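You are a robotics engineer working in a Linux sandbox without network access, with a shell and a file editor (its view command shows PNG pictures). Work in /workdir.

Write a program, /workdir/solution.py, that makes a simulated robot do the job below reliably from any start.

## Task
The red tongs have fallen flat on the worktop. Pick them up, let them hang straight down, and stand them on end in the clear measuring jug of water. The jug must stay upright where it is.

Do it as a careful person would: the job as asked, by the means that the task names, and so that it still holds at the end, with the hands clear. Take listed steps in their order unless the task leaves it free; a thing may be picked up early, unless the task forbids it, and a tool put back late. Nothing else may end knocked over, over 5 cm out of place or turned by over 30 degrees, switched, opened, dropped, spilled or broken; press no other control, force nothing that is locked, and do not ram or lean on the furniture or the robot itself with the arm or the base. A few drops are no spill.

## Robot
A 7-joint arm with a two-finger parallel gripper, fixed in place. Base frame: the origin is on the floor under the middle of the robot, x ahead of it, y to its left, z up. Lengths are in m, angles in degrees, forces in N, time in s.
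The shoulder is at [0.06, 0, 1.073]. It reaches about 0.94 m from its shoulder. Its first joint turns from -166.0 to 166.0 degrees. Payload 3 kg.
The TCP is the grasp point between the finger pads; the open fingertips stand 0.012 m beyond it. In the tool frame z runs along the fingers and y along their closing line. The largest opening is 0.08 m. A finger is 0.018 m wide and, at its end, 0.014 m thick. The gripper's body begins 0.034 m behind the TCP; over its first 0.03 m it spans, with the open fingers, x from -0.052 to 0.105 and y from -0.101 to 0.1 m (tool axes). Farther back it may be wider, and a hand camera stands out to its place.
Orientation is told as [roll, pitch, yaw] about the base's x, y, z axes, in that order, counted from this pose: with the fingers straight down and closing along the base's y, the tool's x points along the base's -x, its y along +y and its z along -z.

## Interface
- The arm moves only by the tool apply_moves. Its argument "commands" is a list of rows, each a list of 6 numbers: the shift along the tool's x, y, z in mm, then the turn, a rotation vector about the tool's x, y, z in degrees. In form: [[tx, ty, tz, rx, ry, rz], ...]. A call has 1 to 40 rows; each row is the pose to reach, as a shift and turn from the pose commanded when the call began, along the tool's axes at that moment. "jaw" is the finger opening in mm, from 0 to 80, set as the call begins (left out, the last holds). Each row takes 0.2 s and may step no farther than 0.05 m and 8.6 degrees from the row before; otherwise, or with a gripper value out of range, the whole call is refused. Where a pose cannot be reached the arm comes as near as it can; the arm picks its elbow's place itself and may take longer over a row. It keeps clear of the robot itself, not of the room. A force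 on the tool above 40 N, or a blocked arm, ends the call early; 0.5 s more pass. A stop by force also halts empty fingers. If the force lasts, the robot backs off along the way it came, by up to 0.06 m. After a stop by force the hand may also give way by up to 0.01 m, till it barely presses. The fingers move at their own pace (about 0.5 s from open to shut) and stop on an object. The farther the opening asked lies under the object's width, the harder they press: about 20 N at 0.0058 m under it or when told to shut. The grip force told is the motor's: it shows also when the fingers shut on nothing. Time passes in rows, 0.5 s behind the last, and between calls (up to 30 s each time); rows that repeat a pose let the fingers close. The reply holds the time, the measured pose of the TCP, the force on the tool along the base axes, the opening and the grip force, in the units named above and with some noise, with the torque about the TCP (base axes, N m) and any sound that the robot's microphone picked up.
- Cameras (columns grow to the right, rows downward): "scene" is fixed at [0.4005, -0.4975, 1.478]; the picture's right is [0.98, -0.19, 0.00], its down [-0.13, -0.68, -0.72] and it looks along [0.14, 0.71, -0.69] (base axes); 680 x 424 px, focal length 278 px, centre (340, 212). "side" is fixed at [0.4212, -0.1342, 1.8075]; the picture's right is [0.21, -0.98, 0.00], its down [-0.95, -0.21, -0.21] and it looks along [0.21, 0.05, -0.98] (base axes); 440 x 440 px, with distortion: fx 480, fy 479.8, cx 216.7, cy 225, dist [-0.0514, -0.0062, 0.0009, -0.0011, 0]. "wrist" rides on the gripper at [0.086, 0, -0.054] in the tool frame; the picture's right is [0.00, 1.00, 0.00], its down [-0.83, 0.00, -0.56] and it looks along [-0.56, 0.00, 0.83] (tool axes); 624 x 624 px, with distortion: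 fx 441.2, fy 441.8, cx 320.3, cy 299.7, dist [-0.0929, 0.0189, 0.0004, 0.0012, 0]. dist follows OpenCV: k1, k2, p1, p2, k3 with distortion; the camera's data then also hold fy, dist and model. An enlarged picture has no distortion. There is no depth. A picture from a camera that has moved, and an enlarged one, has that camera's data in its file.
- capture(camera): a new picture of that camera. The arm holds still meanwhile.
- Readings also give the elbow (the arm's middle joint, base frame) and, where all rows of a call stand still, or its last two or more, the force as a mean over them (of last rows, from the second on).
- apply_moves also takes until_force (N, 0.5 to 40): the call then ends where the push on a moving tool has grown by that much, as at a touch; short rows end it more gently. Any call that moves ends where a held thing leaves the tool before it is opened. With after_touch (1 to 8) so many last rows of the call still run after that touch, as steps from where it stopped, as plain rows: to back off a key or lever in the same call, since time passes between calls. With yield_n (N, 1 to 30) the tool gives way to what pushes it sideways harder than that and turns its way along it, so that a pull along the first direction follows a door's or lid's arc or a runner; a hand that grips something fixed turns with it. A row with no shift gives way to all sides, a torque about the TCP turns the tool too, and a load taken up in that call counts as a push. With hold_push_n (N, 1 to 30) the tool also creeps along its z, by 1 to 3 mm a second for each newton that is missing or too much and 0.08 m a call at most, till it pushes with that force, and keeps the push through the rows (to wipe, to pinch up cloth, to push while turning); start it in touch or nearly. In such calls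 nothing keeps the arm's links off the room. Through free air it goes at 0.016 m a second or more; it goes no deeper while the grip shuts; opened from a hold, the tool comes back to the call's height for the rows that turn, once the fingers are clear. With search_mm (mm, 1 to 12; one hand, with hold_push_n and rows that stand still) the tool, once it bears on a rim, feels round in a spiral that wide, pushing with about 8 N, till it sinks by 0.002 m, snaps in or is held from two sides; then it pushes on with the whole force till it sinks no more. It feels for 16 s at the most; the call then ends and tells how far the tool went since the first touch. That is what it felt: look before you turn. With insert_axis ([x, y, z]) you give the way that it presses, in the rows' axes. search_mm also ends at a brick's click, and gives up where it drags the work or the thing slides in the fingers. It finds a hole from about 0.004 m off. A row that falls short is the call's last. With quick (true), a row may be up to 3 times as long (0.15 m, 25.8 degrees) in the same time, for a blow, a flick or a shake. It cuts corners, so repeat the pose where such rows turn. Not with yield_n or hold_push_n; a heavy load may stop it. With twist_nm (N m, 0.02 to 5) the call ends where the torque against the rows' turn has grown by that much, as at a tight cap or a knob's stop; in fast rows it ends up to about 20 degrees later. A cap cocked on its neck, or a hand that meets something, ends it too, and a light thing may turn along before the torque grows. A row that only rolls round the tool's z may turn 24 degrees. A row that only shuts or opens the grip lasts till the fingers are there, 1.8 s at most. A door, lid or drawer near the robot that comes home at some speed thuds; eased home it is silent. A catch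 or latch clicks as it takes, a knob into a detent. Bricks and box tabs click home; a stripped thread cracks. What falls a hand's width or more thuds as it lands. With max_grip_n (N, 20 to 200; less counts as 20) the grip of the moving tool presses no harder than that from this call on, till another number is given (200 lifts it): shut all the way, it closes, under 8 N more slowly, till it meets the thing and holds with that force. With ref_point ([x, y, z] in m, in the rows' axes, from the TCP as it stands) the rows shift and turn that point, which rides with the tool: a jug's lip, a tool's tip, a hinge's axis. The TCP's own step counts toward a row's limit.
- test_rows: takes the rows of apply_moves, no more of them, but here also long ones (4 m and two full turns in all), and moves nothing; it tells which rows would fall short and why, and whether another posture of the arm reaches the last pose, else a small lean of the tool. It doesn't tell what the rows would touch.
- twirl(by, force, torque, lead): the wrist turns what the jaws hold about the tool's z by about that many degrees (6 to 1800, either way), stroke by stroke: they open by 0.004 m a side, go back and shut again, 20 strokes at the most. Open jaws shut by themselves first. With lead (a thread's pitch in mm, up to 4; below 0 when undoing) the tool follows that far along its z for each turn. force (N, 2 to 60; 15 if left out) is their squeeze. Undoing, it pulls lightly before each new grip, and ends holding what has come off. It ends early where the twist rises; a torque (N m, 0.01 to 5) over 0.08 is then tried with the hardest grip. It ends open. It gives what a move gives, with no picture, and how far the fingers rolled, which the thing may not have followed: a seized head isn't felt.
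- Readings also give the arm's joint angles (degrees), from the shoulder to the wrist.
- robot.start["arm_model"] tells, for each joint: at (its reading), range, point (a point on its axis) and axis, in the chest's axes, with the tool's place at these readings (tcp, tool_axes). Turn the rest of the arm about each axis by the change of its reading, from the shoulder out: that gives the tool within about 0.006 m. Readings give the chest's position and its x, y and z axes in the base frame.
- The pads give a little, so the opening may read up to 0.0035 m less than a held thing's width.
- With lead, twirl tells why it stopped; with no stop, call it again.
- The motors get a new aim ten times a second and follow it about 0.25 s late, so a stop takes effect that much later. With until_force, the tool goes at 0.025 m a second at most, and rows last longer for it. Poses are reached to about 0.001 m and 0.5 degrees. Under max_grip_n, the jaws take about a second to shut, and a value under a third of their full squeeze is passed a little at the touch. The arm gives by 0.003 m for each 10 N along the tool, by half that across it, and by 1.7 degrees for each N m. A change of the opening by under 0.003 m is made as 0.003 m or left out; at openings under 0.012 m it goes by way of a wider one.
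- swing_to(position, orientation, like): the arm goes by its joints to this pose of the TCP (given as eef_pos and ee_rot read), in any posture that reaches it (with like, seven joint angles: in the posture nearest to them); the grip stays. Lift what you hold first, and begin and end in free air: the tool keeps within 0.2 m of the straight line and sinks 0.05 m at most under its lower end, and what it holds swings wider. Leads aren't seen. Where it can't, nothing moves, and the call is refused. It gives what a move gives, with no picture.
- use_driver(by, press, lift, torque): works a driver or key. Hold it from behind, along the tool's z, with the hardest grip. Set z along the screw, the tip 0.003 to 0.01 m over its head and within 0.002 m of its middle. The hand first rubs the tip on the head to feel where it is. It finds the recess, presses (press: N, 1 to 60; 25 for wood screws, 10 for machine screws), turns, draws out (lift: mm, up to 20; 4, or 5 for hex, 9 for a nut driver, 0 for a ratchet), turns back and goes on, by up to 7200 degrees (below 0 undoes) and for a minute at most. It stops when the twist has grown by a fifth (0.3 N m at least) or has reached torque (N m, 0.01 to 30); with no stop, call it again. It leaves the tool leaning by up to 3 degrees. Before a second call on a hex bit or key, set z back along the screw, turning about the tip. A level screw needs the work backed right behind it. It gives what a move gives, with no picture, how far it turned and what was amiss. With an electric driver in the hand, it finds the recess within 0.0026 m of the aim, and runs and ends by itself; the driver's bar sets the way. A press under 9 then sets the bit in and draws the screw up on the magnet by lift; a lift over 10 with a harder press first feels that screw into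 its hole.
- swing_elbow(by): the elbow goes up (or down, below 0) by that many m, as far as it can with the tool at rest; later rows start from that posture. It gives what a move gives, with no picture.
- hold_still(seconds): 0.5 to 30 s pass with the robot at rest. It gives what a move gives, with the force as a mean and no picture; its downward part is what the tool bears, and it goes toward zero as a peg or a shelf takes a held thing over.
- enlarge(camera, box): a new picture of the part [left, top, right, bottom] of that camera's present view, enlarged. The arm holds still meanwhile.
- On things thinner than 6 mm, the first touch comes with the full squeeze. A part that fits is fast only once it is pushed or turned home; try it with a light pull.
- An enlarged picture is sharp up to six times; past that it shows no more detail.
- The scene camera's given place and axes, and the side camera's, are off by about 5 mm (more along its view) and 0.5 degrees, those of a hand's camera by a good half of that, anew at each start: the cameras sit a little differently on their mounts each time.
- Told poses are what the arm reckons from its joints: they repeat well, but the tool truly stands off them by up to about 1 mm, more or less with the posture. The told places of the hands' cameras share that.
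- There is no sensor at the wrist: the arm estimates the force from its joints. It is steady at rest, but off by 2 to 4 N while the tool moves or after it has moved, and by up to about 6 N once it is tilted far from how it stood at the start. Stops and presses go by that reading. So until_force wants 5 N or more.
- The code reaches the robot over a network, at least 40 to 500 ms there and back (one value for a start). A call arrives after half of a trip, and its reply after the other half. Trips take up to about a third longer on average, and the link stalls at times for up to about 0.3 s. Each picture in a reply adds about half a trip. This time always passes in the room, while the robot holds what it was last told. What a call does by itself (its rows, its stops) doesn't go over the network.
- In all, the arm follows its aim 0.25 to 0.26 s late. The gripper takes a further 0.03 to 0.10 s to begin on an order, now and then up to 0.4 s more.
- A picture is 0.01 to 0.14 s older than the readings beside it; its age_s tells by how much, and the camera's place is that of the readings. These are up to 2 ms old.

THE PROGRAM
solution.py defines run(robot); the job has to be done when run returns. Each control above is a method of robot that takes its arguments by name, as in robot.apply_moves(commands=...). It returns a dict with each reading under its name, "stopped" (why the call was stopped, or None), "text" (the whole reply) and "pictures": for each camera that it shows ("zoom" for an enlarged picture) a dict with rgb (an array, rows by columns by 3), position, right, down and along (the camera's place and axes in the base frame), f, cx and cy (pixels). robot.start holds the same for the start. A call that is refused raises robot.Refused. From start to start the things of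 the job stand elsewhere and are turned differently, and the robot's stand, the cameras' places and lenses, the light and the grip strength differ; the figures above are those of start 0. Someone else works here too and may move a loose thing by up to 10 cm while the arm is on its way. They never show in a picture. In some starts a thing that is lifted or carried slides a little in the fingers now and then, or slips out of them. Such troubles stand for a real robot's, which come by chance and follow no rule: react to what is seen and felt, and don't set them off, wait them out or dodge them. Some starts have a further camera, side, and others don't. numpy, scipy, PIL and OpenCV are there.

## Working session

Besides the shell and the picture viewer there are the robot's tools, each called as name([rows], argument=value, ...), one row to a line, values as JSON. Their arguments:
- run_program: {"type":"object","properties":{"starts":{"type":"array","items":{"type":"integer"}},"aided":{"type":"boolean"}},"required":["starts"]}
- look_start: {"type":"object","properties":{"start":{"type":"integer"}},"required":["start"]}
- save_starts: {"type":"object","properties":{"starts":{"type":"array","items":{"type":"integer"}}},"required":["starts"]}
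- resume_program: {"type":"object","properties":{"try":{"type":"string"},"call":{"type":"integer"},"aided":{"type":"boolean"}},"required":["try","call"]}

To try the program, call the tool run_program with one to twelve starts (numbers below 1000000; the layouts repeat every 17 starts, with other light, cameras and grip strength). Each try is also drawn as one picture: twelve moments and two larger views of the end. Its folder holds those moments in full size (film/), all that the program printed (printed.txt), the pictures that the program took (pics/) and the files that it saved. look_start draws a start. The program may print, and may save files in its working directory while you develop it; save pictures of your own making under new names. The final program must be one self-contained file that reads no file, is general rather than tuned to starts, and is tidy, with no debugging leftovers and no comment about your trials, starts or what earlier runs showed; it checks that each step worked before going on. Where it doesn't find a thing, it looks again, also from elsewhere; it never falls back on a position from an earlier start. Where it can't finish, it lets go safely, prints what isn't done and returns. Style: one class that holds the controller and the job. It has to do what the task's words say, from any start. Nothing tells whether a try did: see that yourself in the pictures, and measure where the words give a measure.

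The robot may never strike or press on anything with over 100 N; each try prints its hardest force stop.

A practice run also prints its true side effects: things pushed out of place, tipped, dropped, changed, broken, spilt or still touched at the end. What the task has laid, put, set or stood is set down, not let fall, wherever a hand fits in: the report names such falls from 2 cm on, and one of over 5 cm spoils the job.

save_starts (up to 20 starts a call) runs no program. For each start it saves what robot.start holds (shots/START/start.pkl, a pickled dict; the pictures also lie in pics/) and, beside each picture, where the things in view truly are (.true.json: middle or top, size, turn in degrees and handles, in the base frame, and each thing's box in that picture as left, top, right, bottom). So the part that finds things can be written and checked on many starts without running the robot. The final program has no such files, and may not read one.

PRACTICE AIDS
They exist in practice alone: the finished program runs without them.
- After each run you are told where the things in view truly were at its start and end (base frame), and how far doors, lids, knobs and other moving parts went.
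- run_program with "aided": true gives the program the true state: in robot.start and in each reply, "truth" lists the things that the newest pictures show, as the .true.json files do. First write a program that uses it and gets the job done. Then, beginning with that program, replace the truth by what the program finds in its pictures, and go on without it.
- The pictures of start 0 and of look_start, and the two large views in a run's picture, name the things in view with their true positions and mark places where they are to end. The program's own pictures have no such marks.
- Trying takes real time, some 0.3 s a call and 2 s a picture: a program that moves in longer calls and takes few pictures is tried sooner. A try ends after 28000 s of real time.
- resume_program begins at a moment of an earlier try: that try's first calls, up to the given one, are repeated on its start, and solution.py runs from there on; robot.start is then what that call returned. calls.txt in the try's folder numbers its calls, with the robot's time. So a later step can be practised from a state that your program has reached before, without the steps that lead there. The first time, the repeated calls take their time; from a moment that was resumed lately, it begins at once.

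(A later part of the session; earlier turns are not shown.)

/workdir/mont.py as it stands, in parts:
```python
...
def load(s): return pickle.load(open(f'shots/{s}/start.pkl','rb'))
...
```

View /workdir/v/scene_0.png

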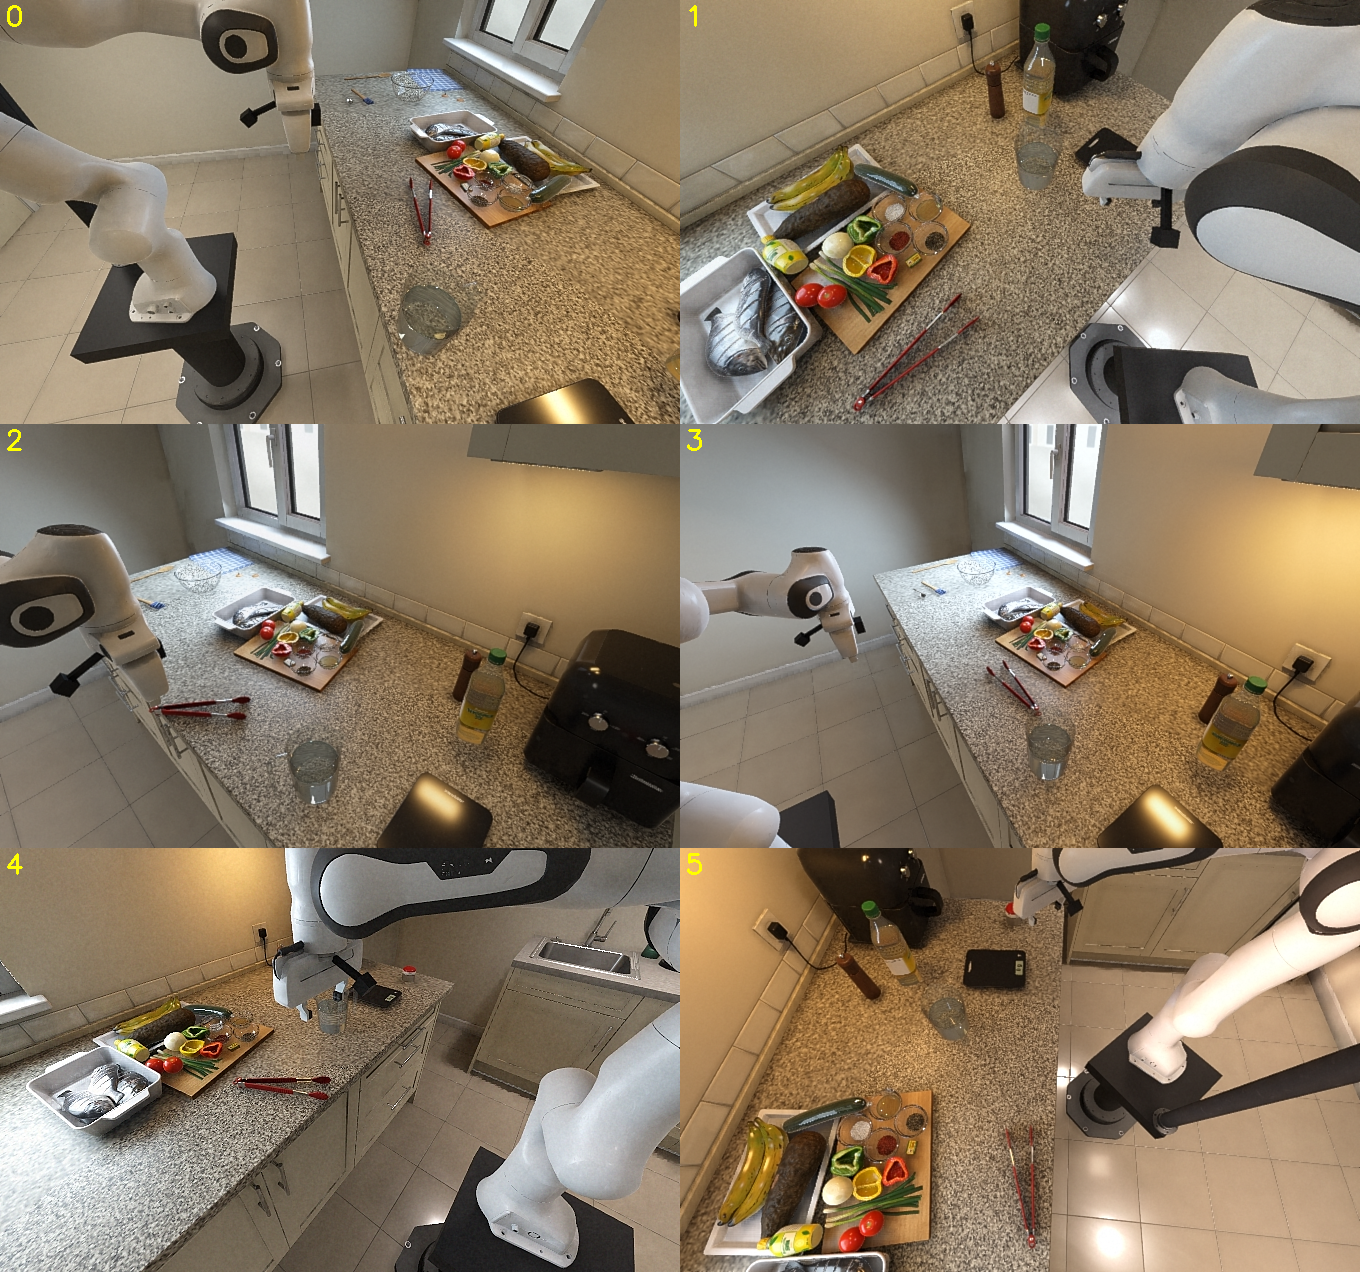

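View /workdir/v/side_0.png

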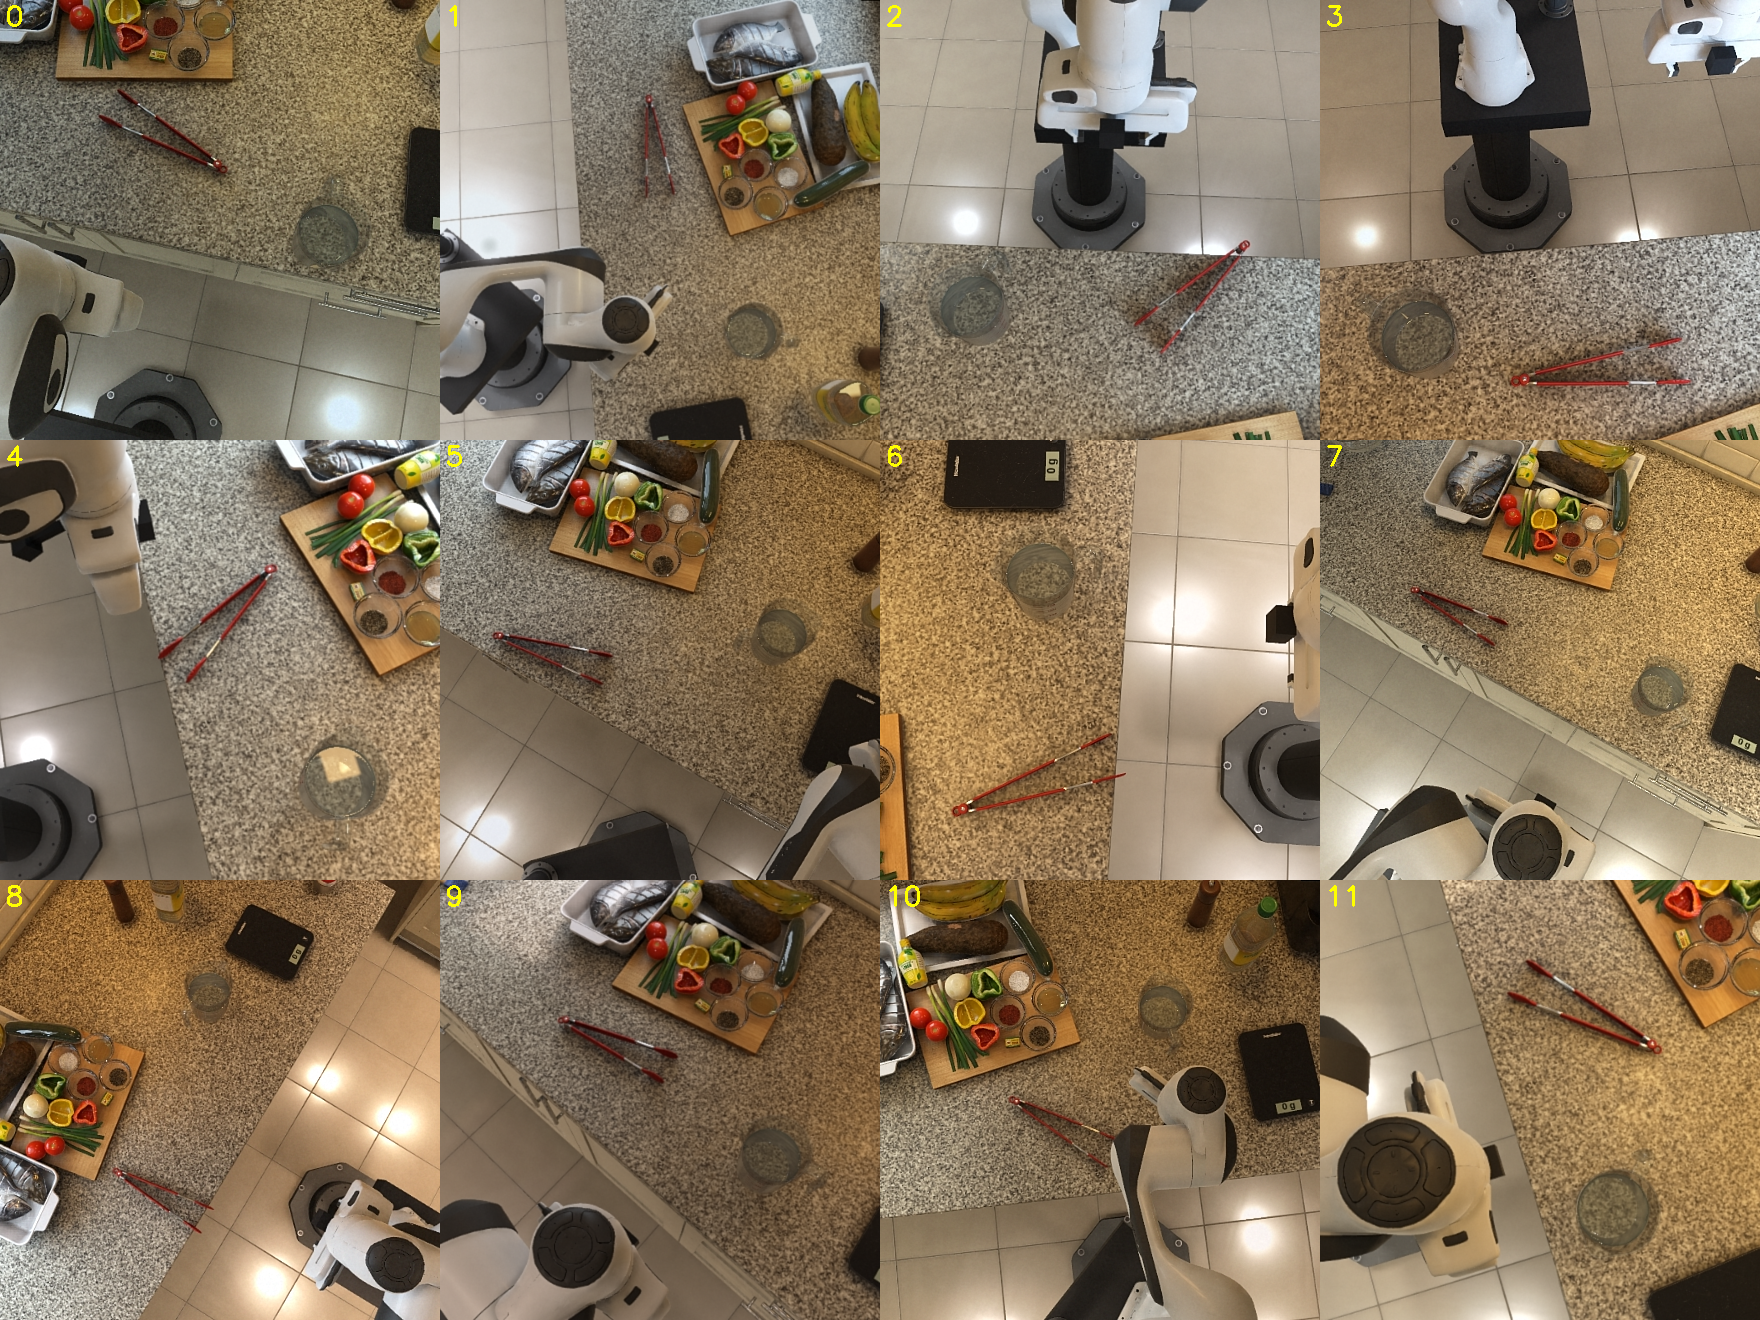

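View /workdir/v/scene_1.png

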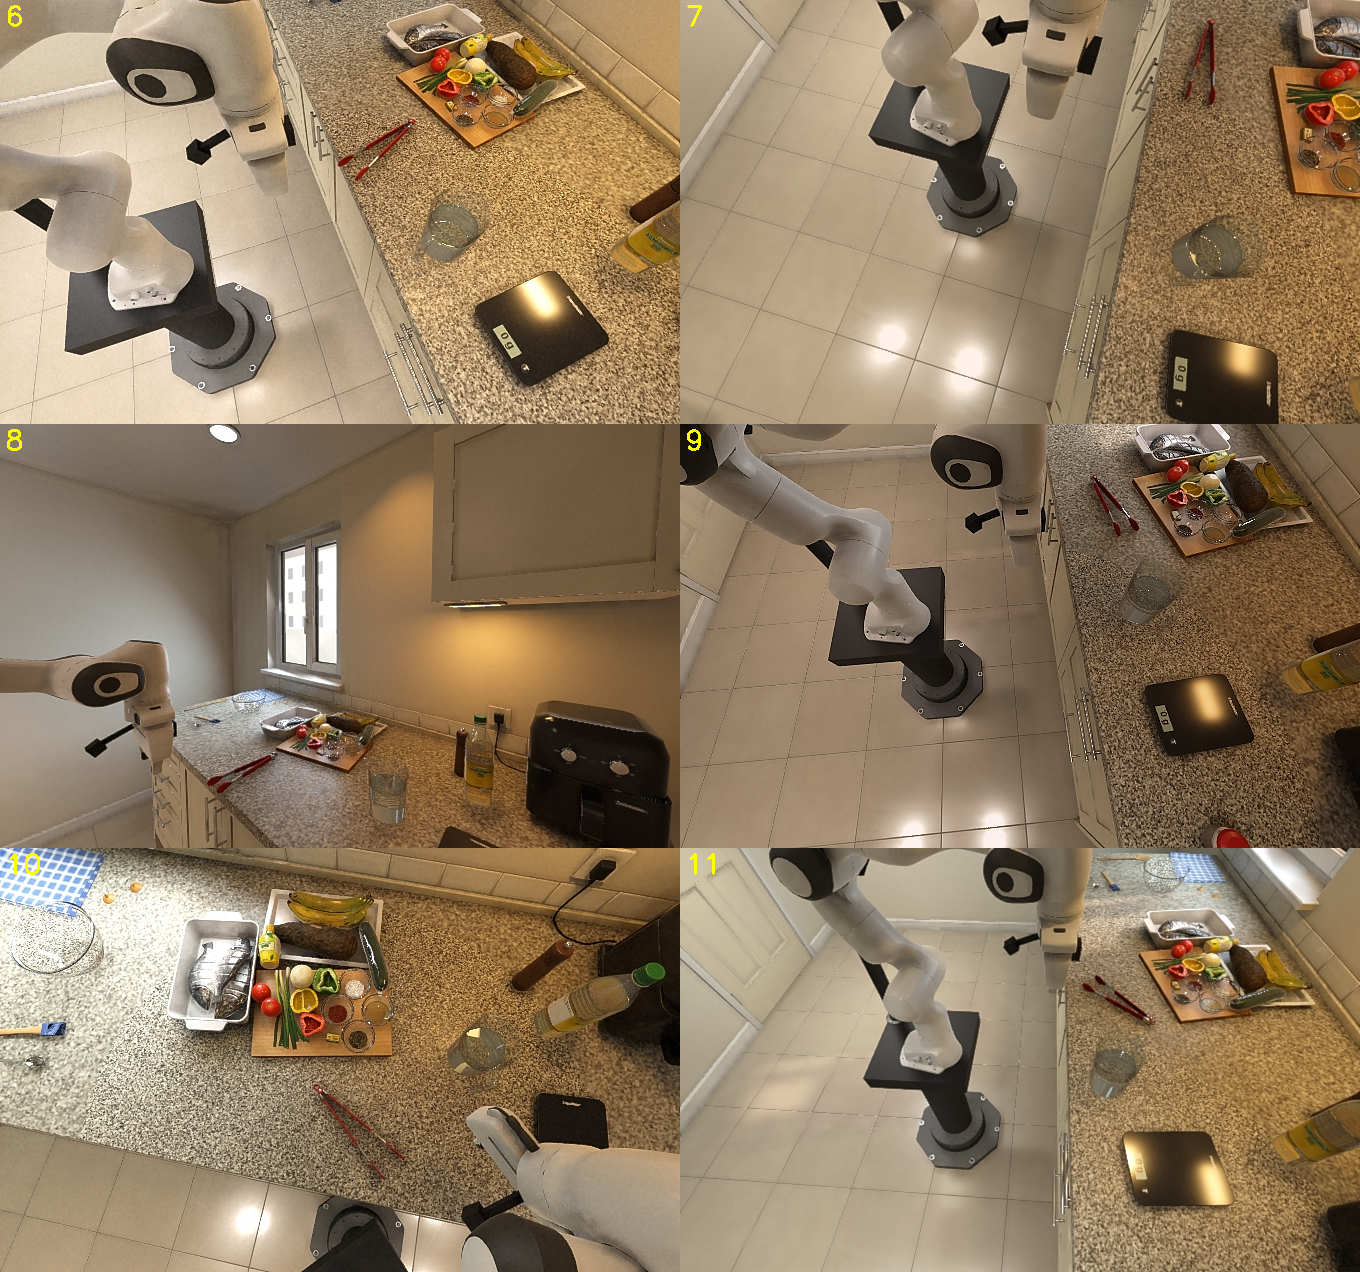

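View /workdir/v/wrist_0.png

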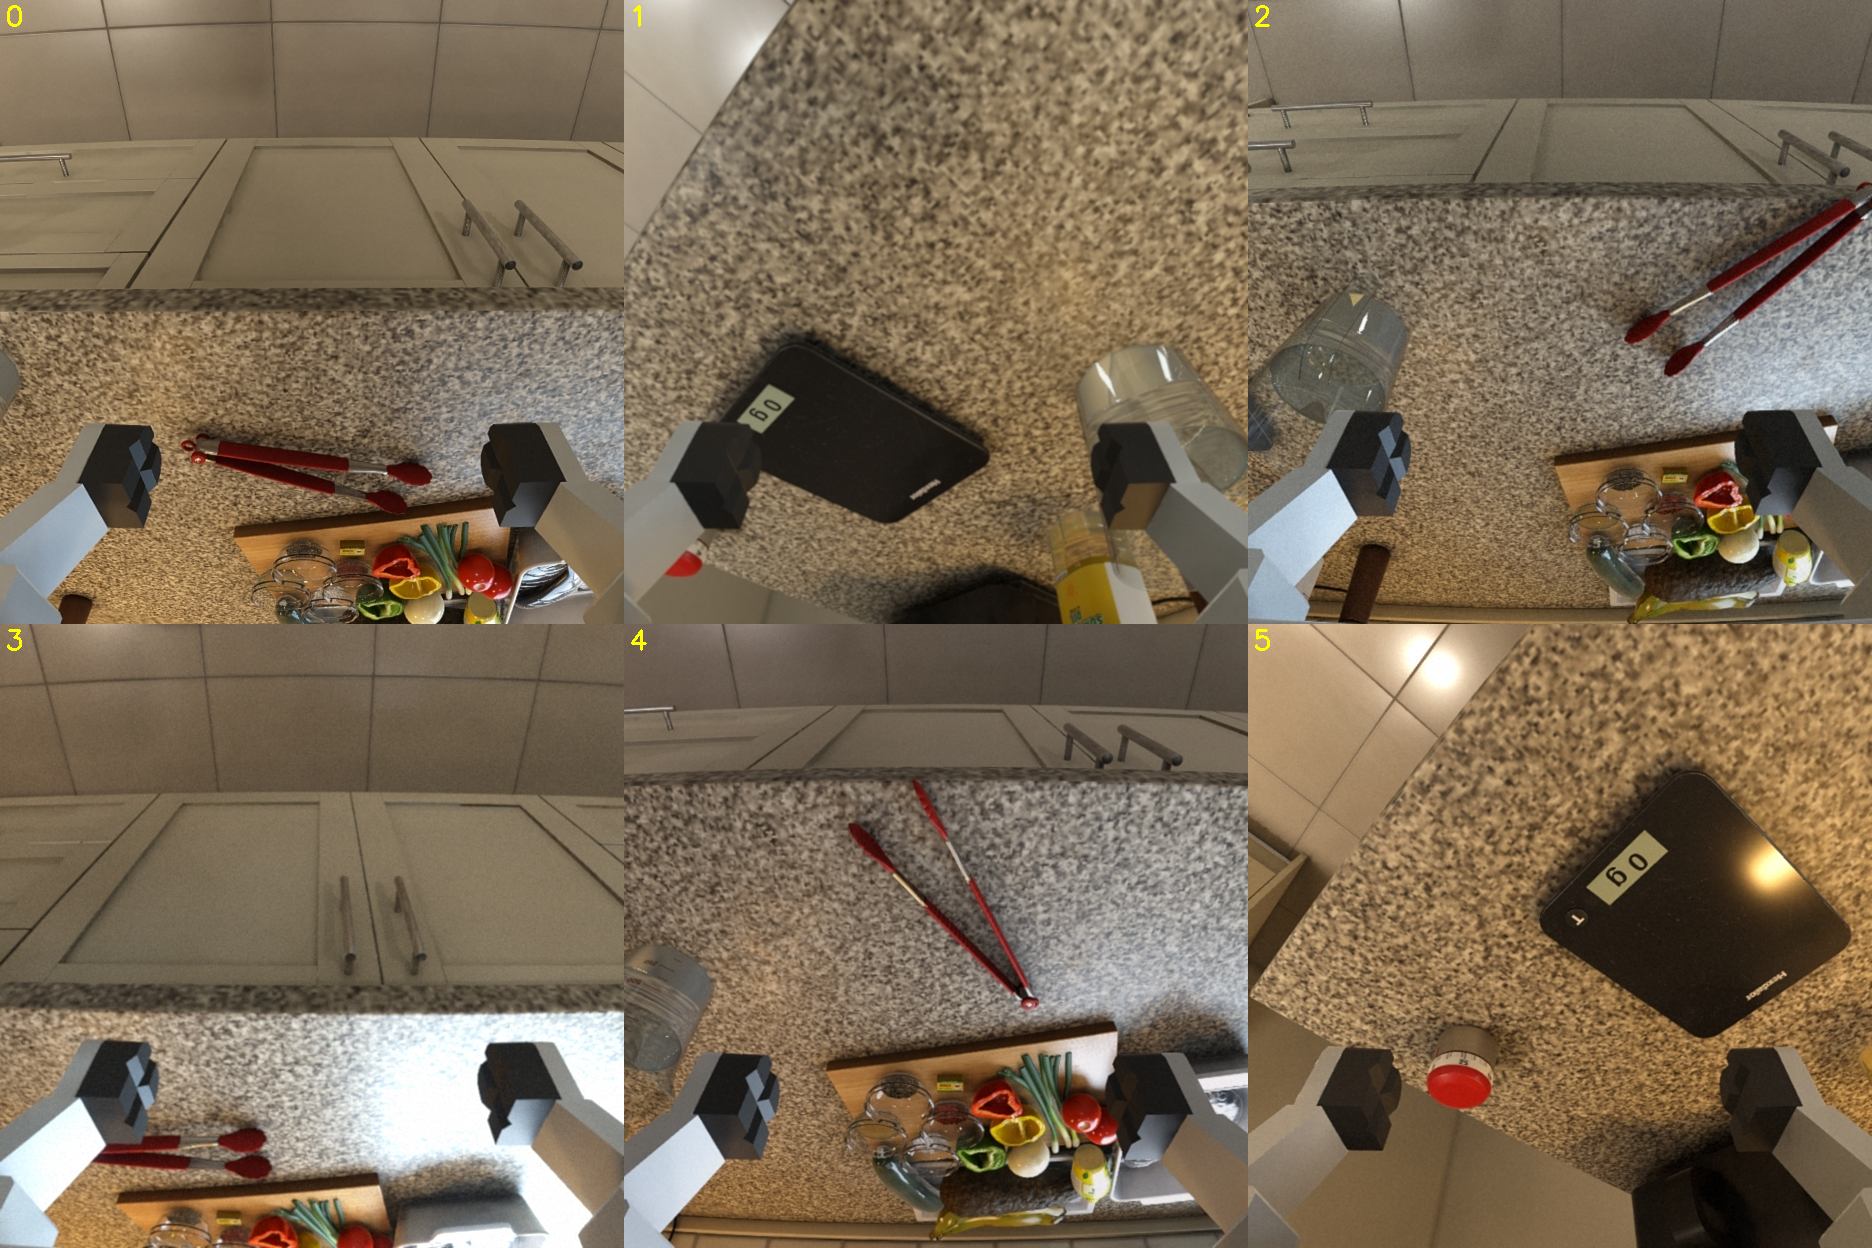

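```bash
cd /workdir; python3 -c "
import pickle, numpy as np, json, glob
for s in range(17):
    d=pickle.load(open(f'shots/{s}/start.pkl','rb'))
    th={}
    for f in glob.glob(f'shots/{s}/pics/*.true.json'):
        for t in json.load(open(f))['things']: th[t['name']]=t
    T=th['tongs'];J=th.get('measuring jug',{})
    print(s,'T',T['centre'],T['yaw'],T['tilt'],'J',J.get('centre'),J.get('yaw'),[k for k in th if k not in('tongs','measuring jug')])
    w=d['pictures']['wrist']; print('     wrist f',w['f'],w['cx'],w['cy'],np.round(w['position']-d['eef_pos'],4),w['along'], 'scene f',d['pictures']['scene']['f'], 'dist' in d['pictures']['scene'])
"
```

```text
0 T [0.751, 0.059, 0.915] 71.0 0 J [0.632, -0.286, 0.972] 5.0 []
     wrist f 441.2 320.3 299.7 [-0.0861 -0.0002  0.0533] [ 5.614e-01  4.000e-04 -8.276e-01] scene f 277.5 False
1 T [0.158, 0.72, 0.915] -45.0 0 J [0.624, 0.483, 0.972] 26.0 ['kitchen scale']
     wrist f 441.2 320.3 299.7 [-0.0863  0.0001  0.0532] [ 5.614e-01  8.000e-04 -8.276e-01] scene f 227.3 False
2 T [0.642, 0.253, 0.915] -45.0 0 J [0.685, -0.151, 0.972] 154.0 []
     wrist f 441.2 320.3 299.7 [-0.086  -0.0001  0.0532] [ 5.644e-01  3.000e-04 -8.255e-01] scene f 332.0 False
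3 T [0.757, 0.138, 0.915] 91.0 0 J None None []
     wrist f 441.2 320.3 299.7 [-0.0858  0.      0.0536] [ 5.622e-01 -8.000e-04 -8.270e-01] scene f 305.8 False
4 T [0.686, 0.157, 0.915] -146.0 0 J None None []
     wrist f 441.2 320.3 299.7 [-0.0859 -0.0002  0.0534] [ 5.614e-01 -4.000e-04 -8.276e-01] scene f 272.2 False
5 T [0.023, 0.67, 0.915] -33.0 0 J [0.493, 0.547, 0.972] 175.0 ['kitchen scale tare button', 'kitchen scale', 'dial', 'kitchen timer', 'top pan unit pan drawer']
     wrist f 441.2 320.3 299.7 [-0.0864  0.0001  0.0531] [ 5.622e-01  4.000e-04 -8.271e-01] scene f 255.5 False
6 T [0.726, 0.074, 0.915] -156.0 0 J [0.731, -0.24, 0.972] -162.0 []
     wrist f 441.2 320.3 299.7 [-0.0865 -0.0001  0.0534] [ 5.627e-01 -2.000e-04 -8.267e-01] scene f 339.1 False
7 T [0.725, 0.27, 0.915] -89.0 0 J None None []
     wrist f 441.2 320.3 299.7 [-0.0863 -0.0001  0.0536] [ 5.618e-01  3.000e-04 -8.273e-01] scene f 319.3 False
8 T [0.717, 0.23, 0.915] -177.0 0 J None None []
     wrist f 441.2 320.3 299.7 [-0.0843  0.      0.0514] [ 5.608e-01  2.000e-04 -8.280e-01] scene f 257.0 False
9 T [0.796, 0.29, 0.915] -75.0 0 J [0.776, -0.133, 0.972] -80.0 []
     wrist f 441.2 320.3 299.7 [-0.0869  0.0004  0.0531] [ 5.640e-01 -8.000e-04 -8.258e-01] scene f 288.0 False
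10 T [0.269, 0.476, 0.915] -80.0 0 J [0.593, 0.45, 0.972] -127.0 ['kitchen scale', 'pepper bowl', 'kitchen scale tare button']
     wrist f 441.2 320.3 299.7 [-0.0861  0.0005  0.0533] [ 0.5621 -0.0018 -0.827 ] scene f 288.4 False
11 T [0.665, 0.122, 0.915] 135.0 0 J [0.62, -0.183, 0.972] 42.0 []
     wrist f 441.2 320.3 299.7 [-0.0858  0.0001  0.0537] [ 0.559   0.0014 -0.8292] scene f 299.6 False
12 T [0.663, 0.109, 0.915] 117.0 0 J [0.802, -0.211, 0.972] -141.0 []
     wrist f 441.2 320.3 299.7 [-0.0866 -0.0002  0.0534] [ 0.5624  0.0016 -0.8268] scene f 274.2 False
13 T [0.635, 0.29, 0.913] -46.0 2 J [0.652, -0.216, 0.972] 103.0 []
     wrist f 441.2 320.3 299.7 [-0.0865  0.0002  0.0534] [ 0.5637  0.     -0.826 ] scene f 325.1 False
14 T [0.789, 0.249, 0.915] -62.0 0 J None None []
     wrist f 441.2 320.3 299.7 [-0.0861 -0.0003  0.0532] [ 0.5642  0.001  -0.8256] scene f 321.5 False
15 T [0.704, 0.28, 0.915] -86.0 0 J [0.653, -0.275, 0.972] -15.0 ['pepper bowl', 'stock cube']
     wrist f 441.2 320.3 299.7 [-0.0862 -0.0005  0.0535] [ 0.5615  0.0015 -0.8276] scene f 278.7 False
16 T [0.621, 0.422, 0.915] -87.0 0 J [0.686, 0.149, 0.972] 75.0 []
     wrist f 441.2 320.3 299.7 [-0.086  -0.0001  0.0532] [ 0.5622  0.001  -0.827 ] scene f 311.2 False
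```

```bash
cd /workdir; cat > lib.py <<'E'
import numpy as np, cv2, pickle
from scipy.spatial.transform import Rotation as Rot
R0=np.diag([-1.,1.,-1.])
def R_of(e): return Rot.from_euler('xyz',e,degrees=True).as_matrix()@R0
def eul(R): return Rot.from_matrix(R@R0).as_euler('xyz',degrees=True)
def rot(ax,deg):
    ax=np.array(ax,float); return Rot.from_rotvec(ax/np.linalg.norm(ax)*np.radians(deg)).as_matrix()
class B:
    def __init__(s,robot):
        s.r=robot; s.last=robot.start; s.n=0
        s.truth={t['name']:t for t in (robot.start.get('truth') or [])} if isinstance(robot.start.get('truth'),list) else {}
    @property
    def p(s): return np.array(s.last['eef_pos'])
    @property
    def R(s): return R_of(s.last['ee_rot'])
    def show(s,tag=''):
        l=s.last
        print(tag,'t',l['clock'],l['eef_pos'],l['ee_rot'],'F',l['contact_force'],'T',l['wrist_torque'],'open',l['opening'],l['grip_force'],l['joint angles'],l['stopped'],list(l.get('pictures',{})))
    def go(s,p,R=None,step=0.04,astep=7,hold=0,**kw):
        p0,Ra=s.p,s.R
        R=Ra if R is None else R
        d=Ra.T@(np.array(p)-p0); w=Rot.from_matrix(Ra.T@R).as_rotvec(degrees=True)
        n=int(max(1,np.ceil(np.linalg.norm(d)/step),np.ceil(np.linalg.norm(w)/astep)))
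        n=min(n,40-hold)
        rows=[[float(x) for x in np.r_[d*1000*k/n,w*k/n]] for k in range(1,n+1)]
        rows+=[rows[-1]]*hold
        s.last=s.r.apply_moves(commands=rows,**kw); s.show('go'); return s.last
    def jaw(s,mm,n=3,**kw):
        s.last=s.r.apply_moves(commands=[[0]*6]*n,jaw=mm,**kw); s.show('jaw'); return s.last
    def cap(s,cam,tag=None):
        r=s.r.capture(camera=cam); pic=r['pictures'][cam]
        if tag:
            pickle.dump(dict(pic=pic,p=s.p,R=s.R,truth=r.get('truth')),open(f'{tag}.pkl','wb'))
        return r
E
cat > body.py <<'E'
def run(robot):
    b=B(robot)
    print(robot.start.get('truth'))
    T=np.array([0.751,0.059,0.915]); J=np.array([0.632,-0.286,0.972])
    b.go([0.5,0.06,1.25])
    print(b.last['text'])
    R=rot([0,1,0],20)@R0
    b.go([0.68,0.06,1.12],R)
    r=b.cap('wrist','t1'); print(r['text']); print(r.keys())
    r=robot.enlarge(camera='wrist',box=[100,200,300,400]); print(r['text']); print({k:(v if k!='rgb' else v.shape) for k,v in r['pictures']['zoom'].items()})
    b.go([0.6,-0.28,1.25],R)
    b.cap('wrist','j1')
    b.go([0.52,-0.28,1.15],R0)
    b.cap('wrist','j2')
    b.go([0.63,-0.28,1.2],rot([0,1,0],30)@R0)
    b.cap('wrist','j3')
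    print(robot.test_rows(commands=[[-300,0,0,0,0,0]])['text'])
    r=robot.enlarge(camera='side',box=[280,160,400,280])
    r=robot.enlarge(camera='side',box=[90,60,240,210])
    r=robot.enlarge(camera='scene',box=[380,250,500,370])
E
cat lib.py body.py > solution.py
```

```text
(no output)
```

run_program(starts=[0], aided=true)

```text
start 0: the program ran to its end; ended at 12 s after 14 calls; force stops 0; side effects: none; picture: runs/002_start0/film.png
truly, at the start (base frame, m): tongs middle [0.751, 0.059, 0.915], turned 71.0 degrees; measuring jug middle [0.632, -0.286, 0.972], turned 5.0 degrees
truly, at the end (base frame, m): tongs middle [0.751, 0.059, 0.915], turned 71.0 degrees; measuring jug middle [0.632, -0.286, 0.972], turned 5.0 degrees; kitchen scale middle [0.79, -0.52, 0.909], turned -86.0 degrees; kitchen scale tare button middle [0.708, -0.581, 0.919], slid to -0.0 (shut 0.0, open 0.002)
truly, parts that move: kitchen scale tare button slides from 0 (shut) to 2 (open) mm: -0 at the start, -0 to -0 on the way, -0 at the end
[{'name': 'tongs', 'centre': [0.751, 0.059, 0.915], 'size': [0.269, 0.045, 0.03], 'yaw': 71.0, 'tilt': 0, 'foot_top_z': [0.9, 0.93], 'handles': [[0.754, 0.024, 0.915]]}, {'name': 'measuring jug', 'centre': [0.632, -0.286, 0.972], 'size': [0.173, 0.12, 0.145], 'yaw': 5.0, 'tilt': 0, 'foot_top_z': [0.9, 1.045], 'handles': [[0.712, -0.279, 0.98]]}]
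go t 1.4 [0.4999, 0.06, 1.2501] [0.0, 0.1, 0.0] F [0.0, -0.6, -0.8] T [-0.06, 0.04, -0.21] open 0.08 0.0 [6.2, -20.2, 1.3, 113.7, 0.4, 86.6, 7.4] None []
clock: 1.4
eef_pos: [0.4999, 0.06, 1.2501]
ee_rot: [0.0, 0.1, 0.0]
contact_force: [0.0, -0.6, -0.8]
wrist_torque: [-0.06, 0.04, -0.21]
opening: 0.08
grip_force: 0.0
joint angles: [6.2, -20.2, 1.3, 113.7, 0.4, 86.6, 7.4]
elbow: [0.028, -0.002, 1.3981]
joints allow a turn about the tool's z of: [120.0, -280.0]
chest position: [-0.0002, -0.0001, 1.0729]
chest axes: [[1.0, 0.0, 0.0001], [0.0, 1.0, 0.0], [-0.0001, 0.0, 1.0]]
go t 3.1 [0.6804, 0.0599, 1.1208] [-0.1, 20.1, 0.0] F [-2.3, -0.9, -0.5] T [-0.09, -0.33, -0.1] open 0.08 0.1 [4.8, 27.8, 0.2, 69.9, 1.5, 102.4, 5.0] None []
taken
dict_keys(['stopped', 'text', 'taken', 'truth', 'pictures'])
3.02 times; it has an f, cx and cy of its own
{'position': array([0.6179, 0.0599, 1.1994]), 'right': array([-7.0e-04,  1.0e+00, -1.3e-03]), 'down': array([9.700e-01, 9.000e-04, 2.432e-01]), 'along': array([ 0.2432, -0.0011, -0.9699]), 'f': 1331.8, 'cx': 685.3, 'cy': 311.2, 'age_s': 0.118, 'rgb': (624, 624, 3)}
go t 6.8 [0.5991, -0.2802, 1.248] [0.1, 19.7, 0.1] F [0.1, -0.1, -0.8] T [-0.09, -0.1, -0.14] open 0.08 0.1 [-18.2, 30.3, -10.6, 47.6, -4.4, 120.0, -29.9] None []
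go t 9.2 [0.5201, -0.2799, 1.1502] [0.1, 0.4, -0.4] F [1.4, -2.6, -0.4] T [0.26, -0.08, -0.02] open 0.08 0.2 [-19.0, -3.9, -11.9, 111.2, -0.9, 73.0, -30.2] None []
go t 11.2 [0.6199, -0.2792, 1.1965] [-0.1, 27.0, 0.3] F [-0.4, -0.6, 0.7] T [0.04, -0.2, -0.12] open 0.08 0.2 [-18.0, 43.2, -10.5, 33.9, -6.3, 127.3, -30.3] None []
would fall short: row 1 (row 1: the arm is stretched; short by 0.297 m and 0.0 degrees; no clear posture reaches the last pose from here)
```

```bash
cd /workdir; ls -R runs/002_start0 | head -50; cat runs/002_start0/calls.txt; cat > m.py <<'E'
import sys, cv2, numpy as np
# usage: m.py out cols size files...
out,cols,size=sys.argv[1],int(sys.argv[2]),int(sys.argv[3])
ims=[]
for f in sys.argv[4:]:
    im=cv2.imread(f); s=size/max(im.shape[:2]); im=cv2.resize(im,None,fx=s,fy=s,interpolation=cv2.INTER_AREA if s<1 else cv2.INTER_CUBIC)
    cv2.putText(im,'/'.join(f.split('/')[-3::2])[-28:],(4,14),0,0.45,(0,255,255),1); ims.append(im)
H=max(i.shape[0] for i in ims);W=max(i.shape[1] for i in ims)
M=np.zeros(((len(ims)+cols-1)//cols*H,cols*W,3),np.uint8)
for j,i in enumerate(ims): M[j//cols*H:j//cols*H+i.shape[0],j%cols*W:j%cols*W+i.shape[1]]=i
cv2.imwrite(out,M)
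E
python3 m.py v/a.png 3 624 $(ls runs/002_start0/pics/*.png | tail -8)
```

```text
runs/002_start0:
calls.txt
film
film.png
j1.pkl
j2.pkl
j3.pkl
pics
printed.txt
solution.py
t1.pkl

runs/002_start0/film:
00_0s.png
01_0s.png
02_0s.png
03_7s.png
04_7s.png
05_7s.png
06_7s.png
07_7s.png
08_7s.png
09_12s.png
10_12s.png
11_12s.png

runs/002_start0/pics:
000_scene.json
000_scene.png
000_side.json
000_side.png
000_wrist.json
000_wrist.png
003_wrist.json
003_wrist.png
004_zoom.json
004_zoom.png
007_wrist.json
007_wrist.png
009_wrist.json
009_wrist.png
011_wrist.json
011_wrist.png
013_zoom.json
013_zoom.png
014_zoom.json
014_zoom.png
015_zoom.json
015_zoom.png
1 1.4 s apply_moves
2 3.1 s apply_moves
3 3.2 s capture
4 3.3 s enlarge
5 6.8 s apply_moves
6 6.9 s capture
7 9.2 s apply_moves
8 9.2 s capture
9 11.2 s apply_moves
10 11.2 s capture
11 11.3 s test_rows
12 11.4 s enlarge
13 11.5 s enlarge
14 11.6 s enlarge
```

View /workdir/v/a.png

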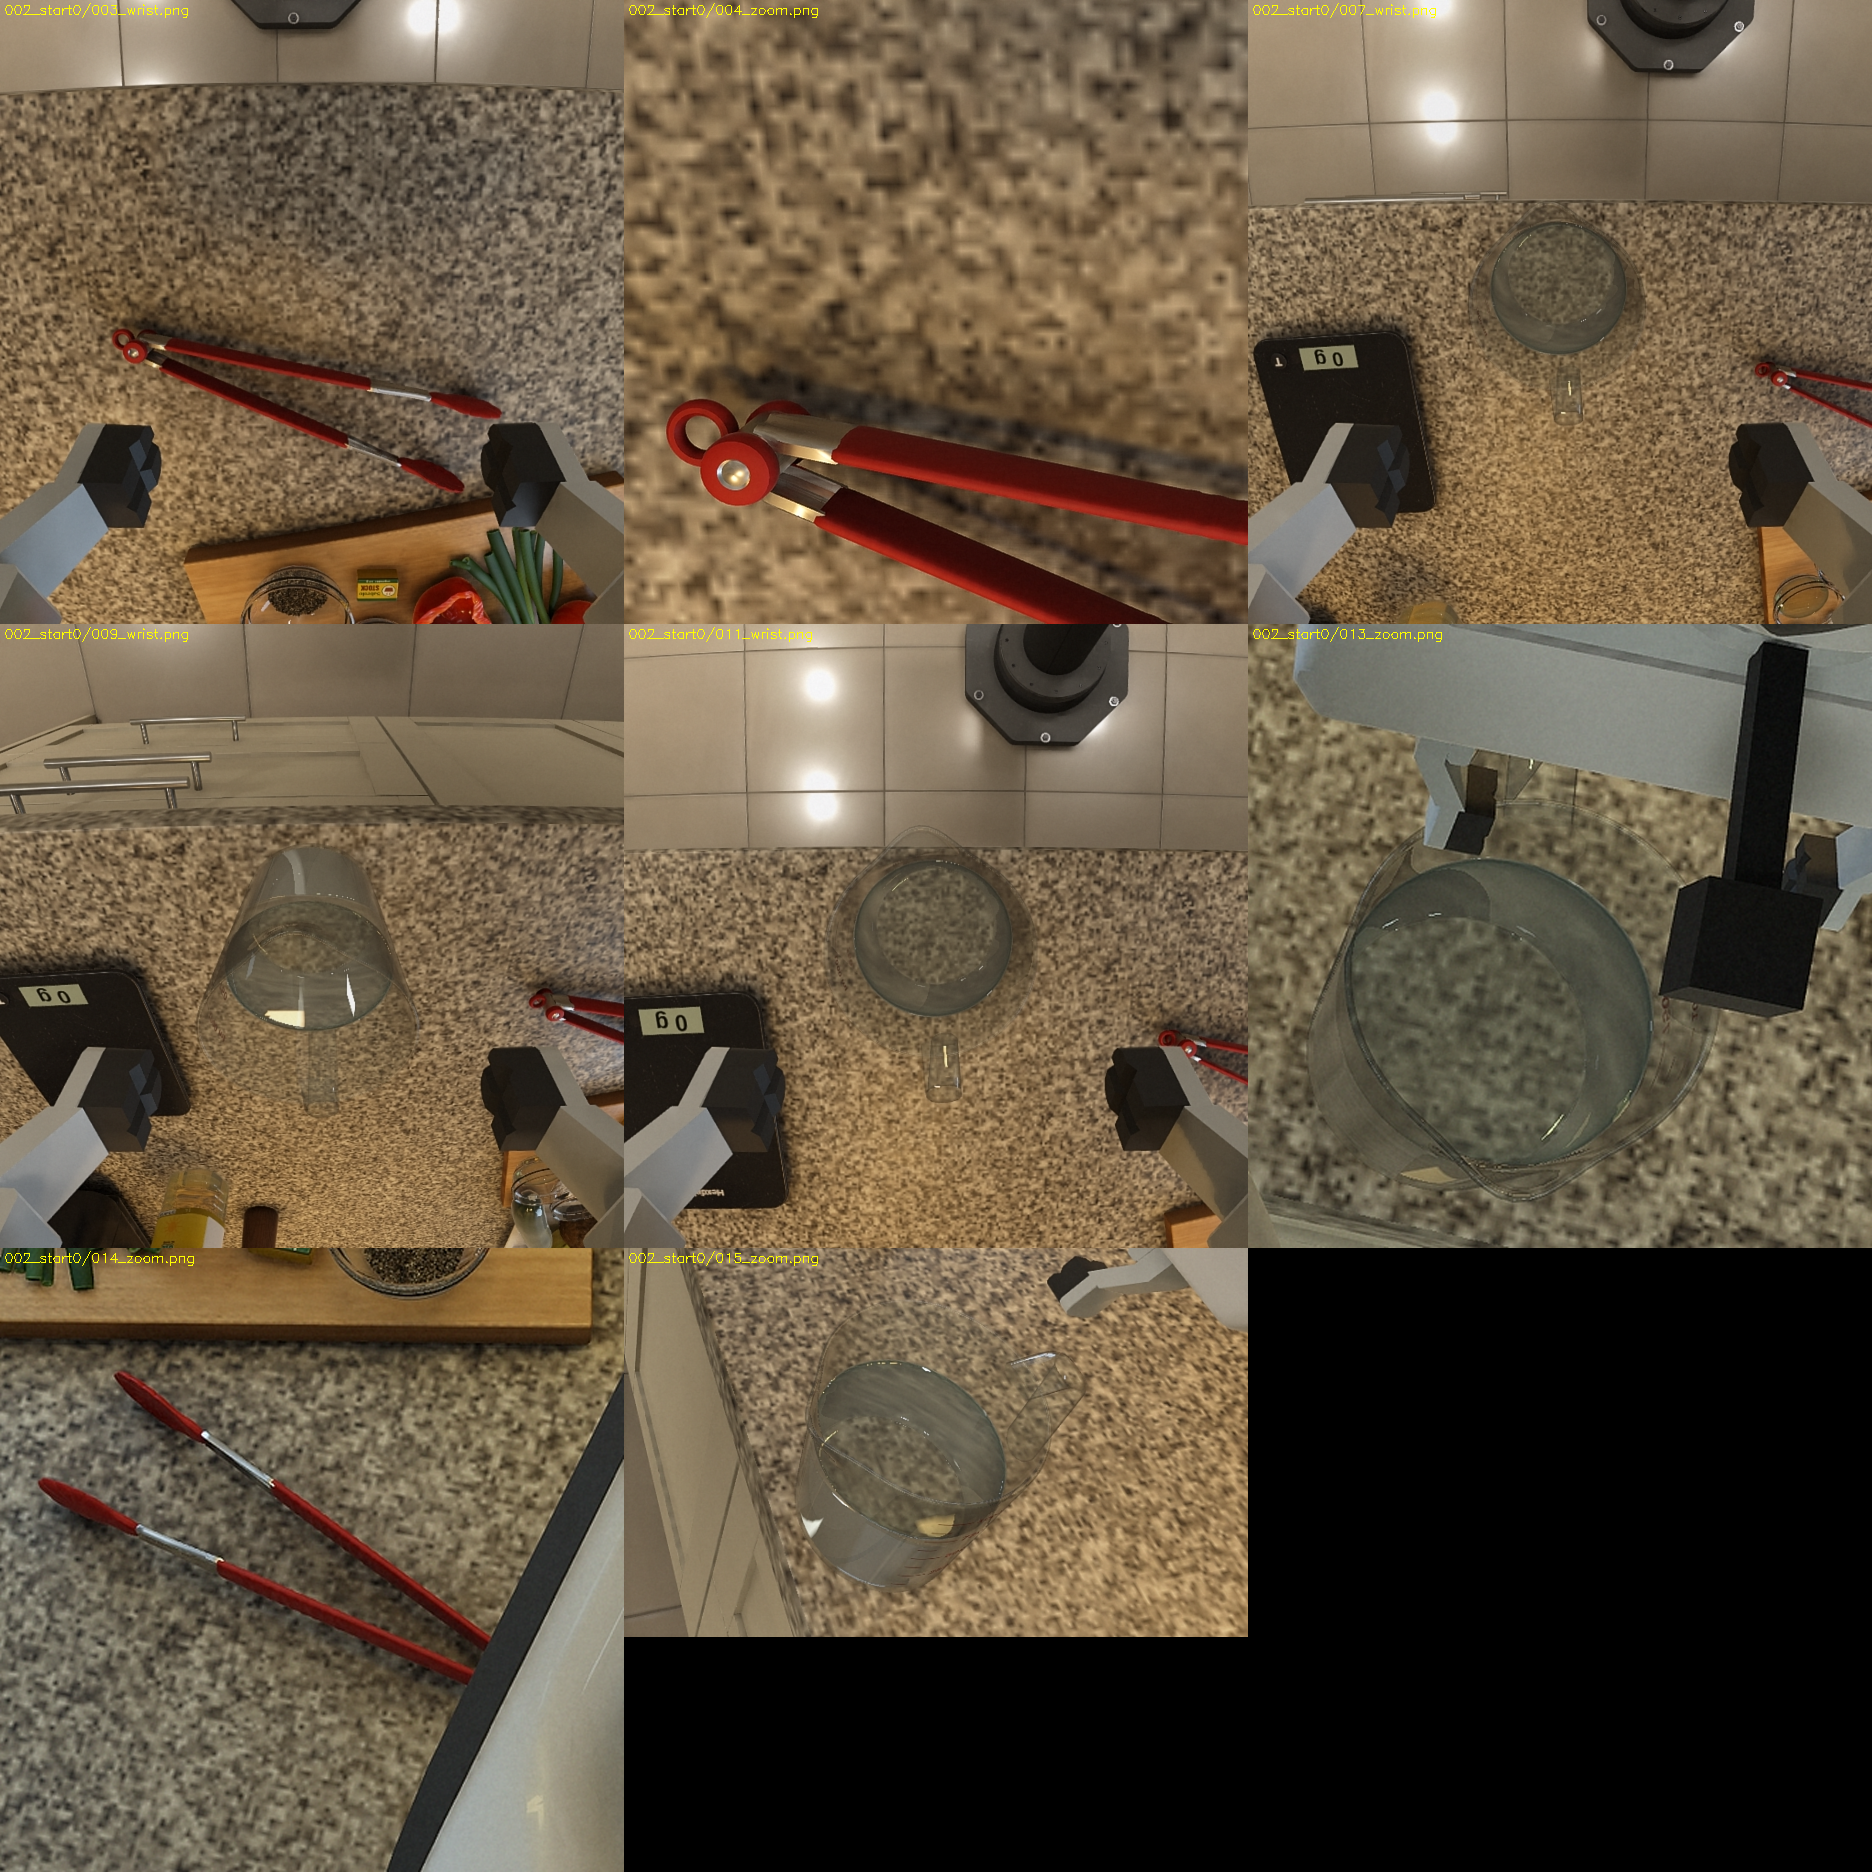

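```bash
cd /workdir; cat > cam.py <<'E'
import numpy as np, cv2, pickle, json
def project(pic,P):
    P=np.asarray(P,float); d=P-np.asarray(pic['position'])
    z=d@np.asarray(pic['along']); x=d@np.asarray(pic['right'])/z; y=d@np.asarray(pic['down'])/z
    if 'dist' in pic:
        k1,k2,p1,p2,k3=pic['dist']; r2=x*x+y*y; g=1+r2*(k1+r2*(k2+r2*k3))
        x,y=x*g+2*p1*x*y+p2*(r2+2*x*x), y*g+p1*(r2+2*y*y)+2*p2*x*y
    return np.stack([pic['f']*x+pic['cx'],pic.get('fy',pic['f'])*y+pic['cy']],-1)
def rect(pic,o,ex,ey,nx,ny,res):
    u,v=np.meshgrid(np.arange(nx)*res,np.arange(ny)*res)
    P=np.asarray(o)+u[...,None]*np.asarray(ex)+v[...,None]*np.asarray(ey)
    q=project(pic,P).astype(np.float32)
    return cv2.remap(pic['rgb'],q[...,0],q[...,1],cv2.INTER_CUBIC)
def loadpic(f):
    d=json.load(open(f[:-4]+'.json')); d={k:(np.array(v) if isinstance(v,list) else v) for k,v in d.items()}
    d['rgb']=cv2.imread(f)[:,:,::-1].copy(); return d
E
python3 -c "
from cam import *
pic=loadpic('runs/002_start0/pics/003_wrist.png')
a=np.radians(63); ex=np.array([np.cos(a),np.sin(a),0]); ey=np.array([np.sin(a),-np.cos(a),0])
o=np.array([0.754,0.024,0.915])-0.13*ex-0.07*ey
im=rect(pic,o,ex,ey,1200,560,0.00025)[:,:,::-1].copy()
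for k in range(0,1200,40): cv2.line(im,(k,270),(k,290),(0,255,255),1); 
for k in range(0,1200,200): cv2.putText(im,str(k//4),(k,20),0,0.5,(0,255,255))
for k in range(0,560,40): cv2.line(im,(0,k),(1200,k),(0,255,255) if k==280 else (100,160,160),1)
pic=loadpic('runs/002_start0/pics/009_wrist.png')
j=pic['rgb'][:,:,::-1].copy(); j=cv2.resize(j,None,fx=2,fy=2,interpolation=cv2.INTER_CUBIC)
t=np.linspace(0,2*np.pi,60)
for z,r in((0.9,0.045),(0.98,0.052),(1.045,0.06)):
    q=project(pic,np.c_[0.632+r*np.cos(t),-0.286+r*np.sin(t),0*t+z])*2
    for p in q: cv2.circle(j,tuple(np.int32(p)),1,(0,0,255),-1)
cv2.imwrite('v/a.png',np.vstack([im,j[400:1000,:1200]]))
"
```

```text
(no output)
```

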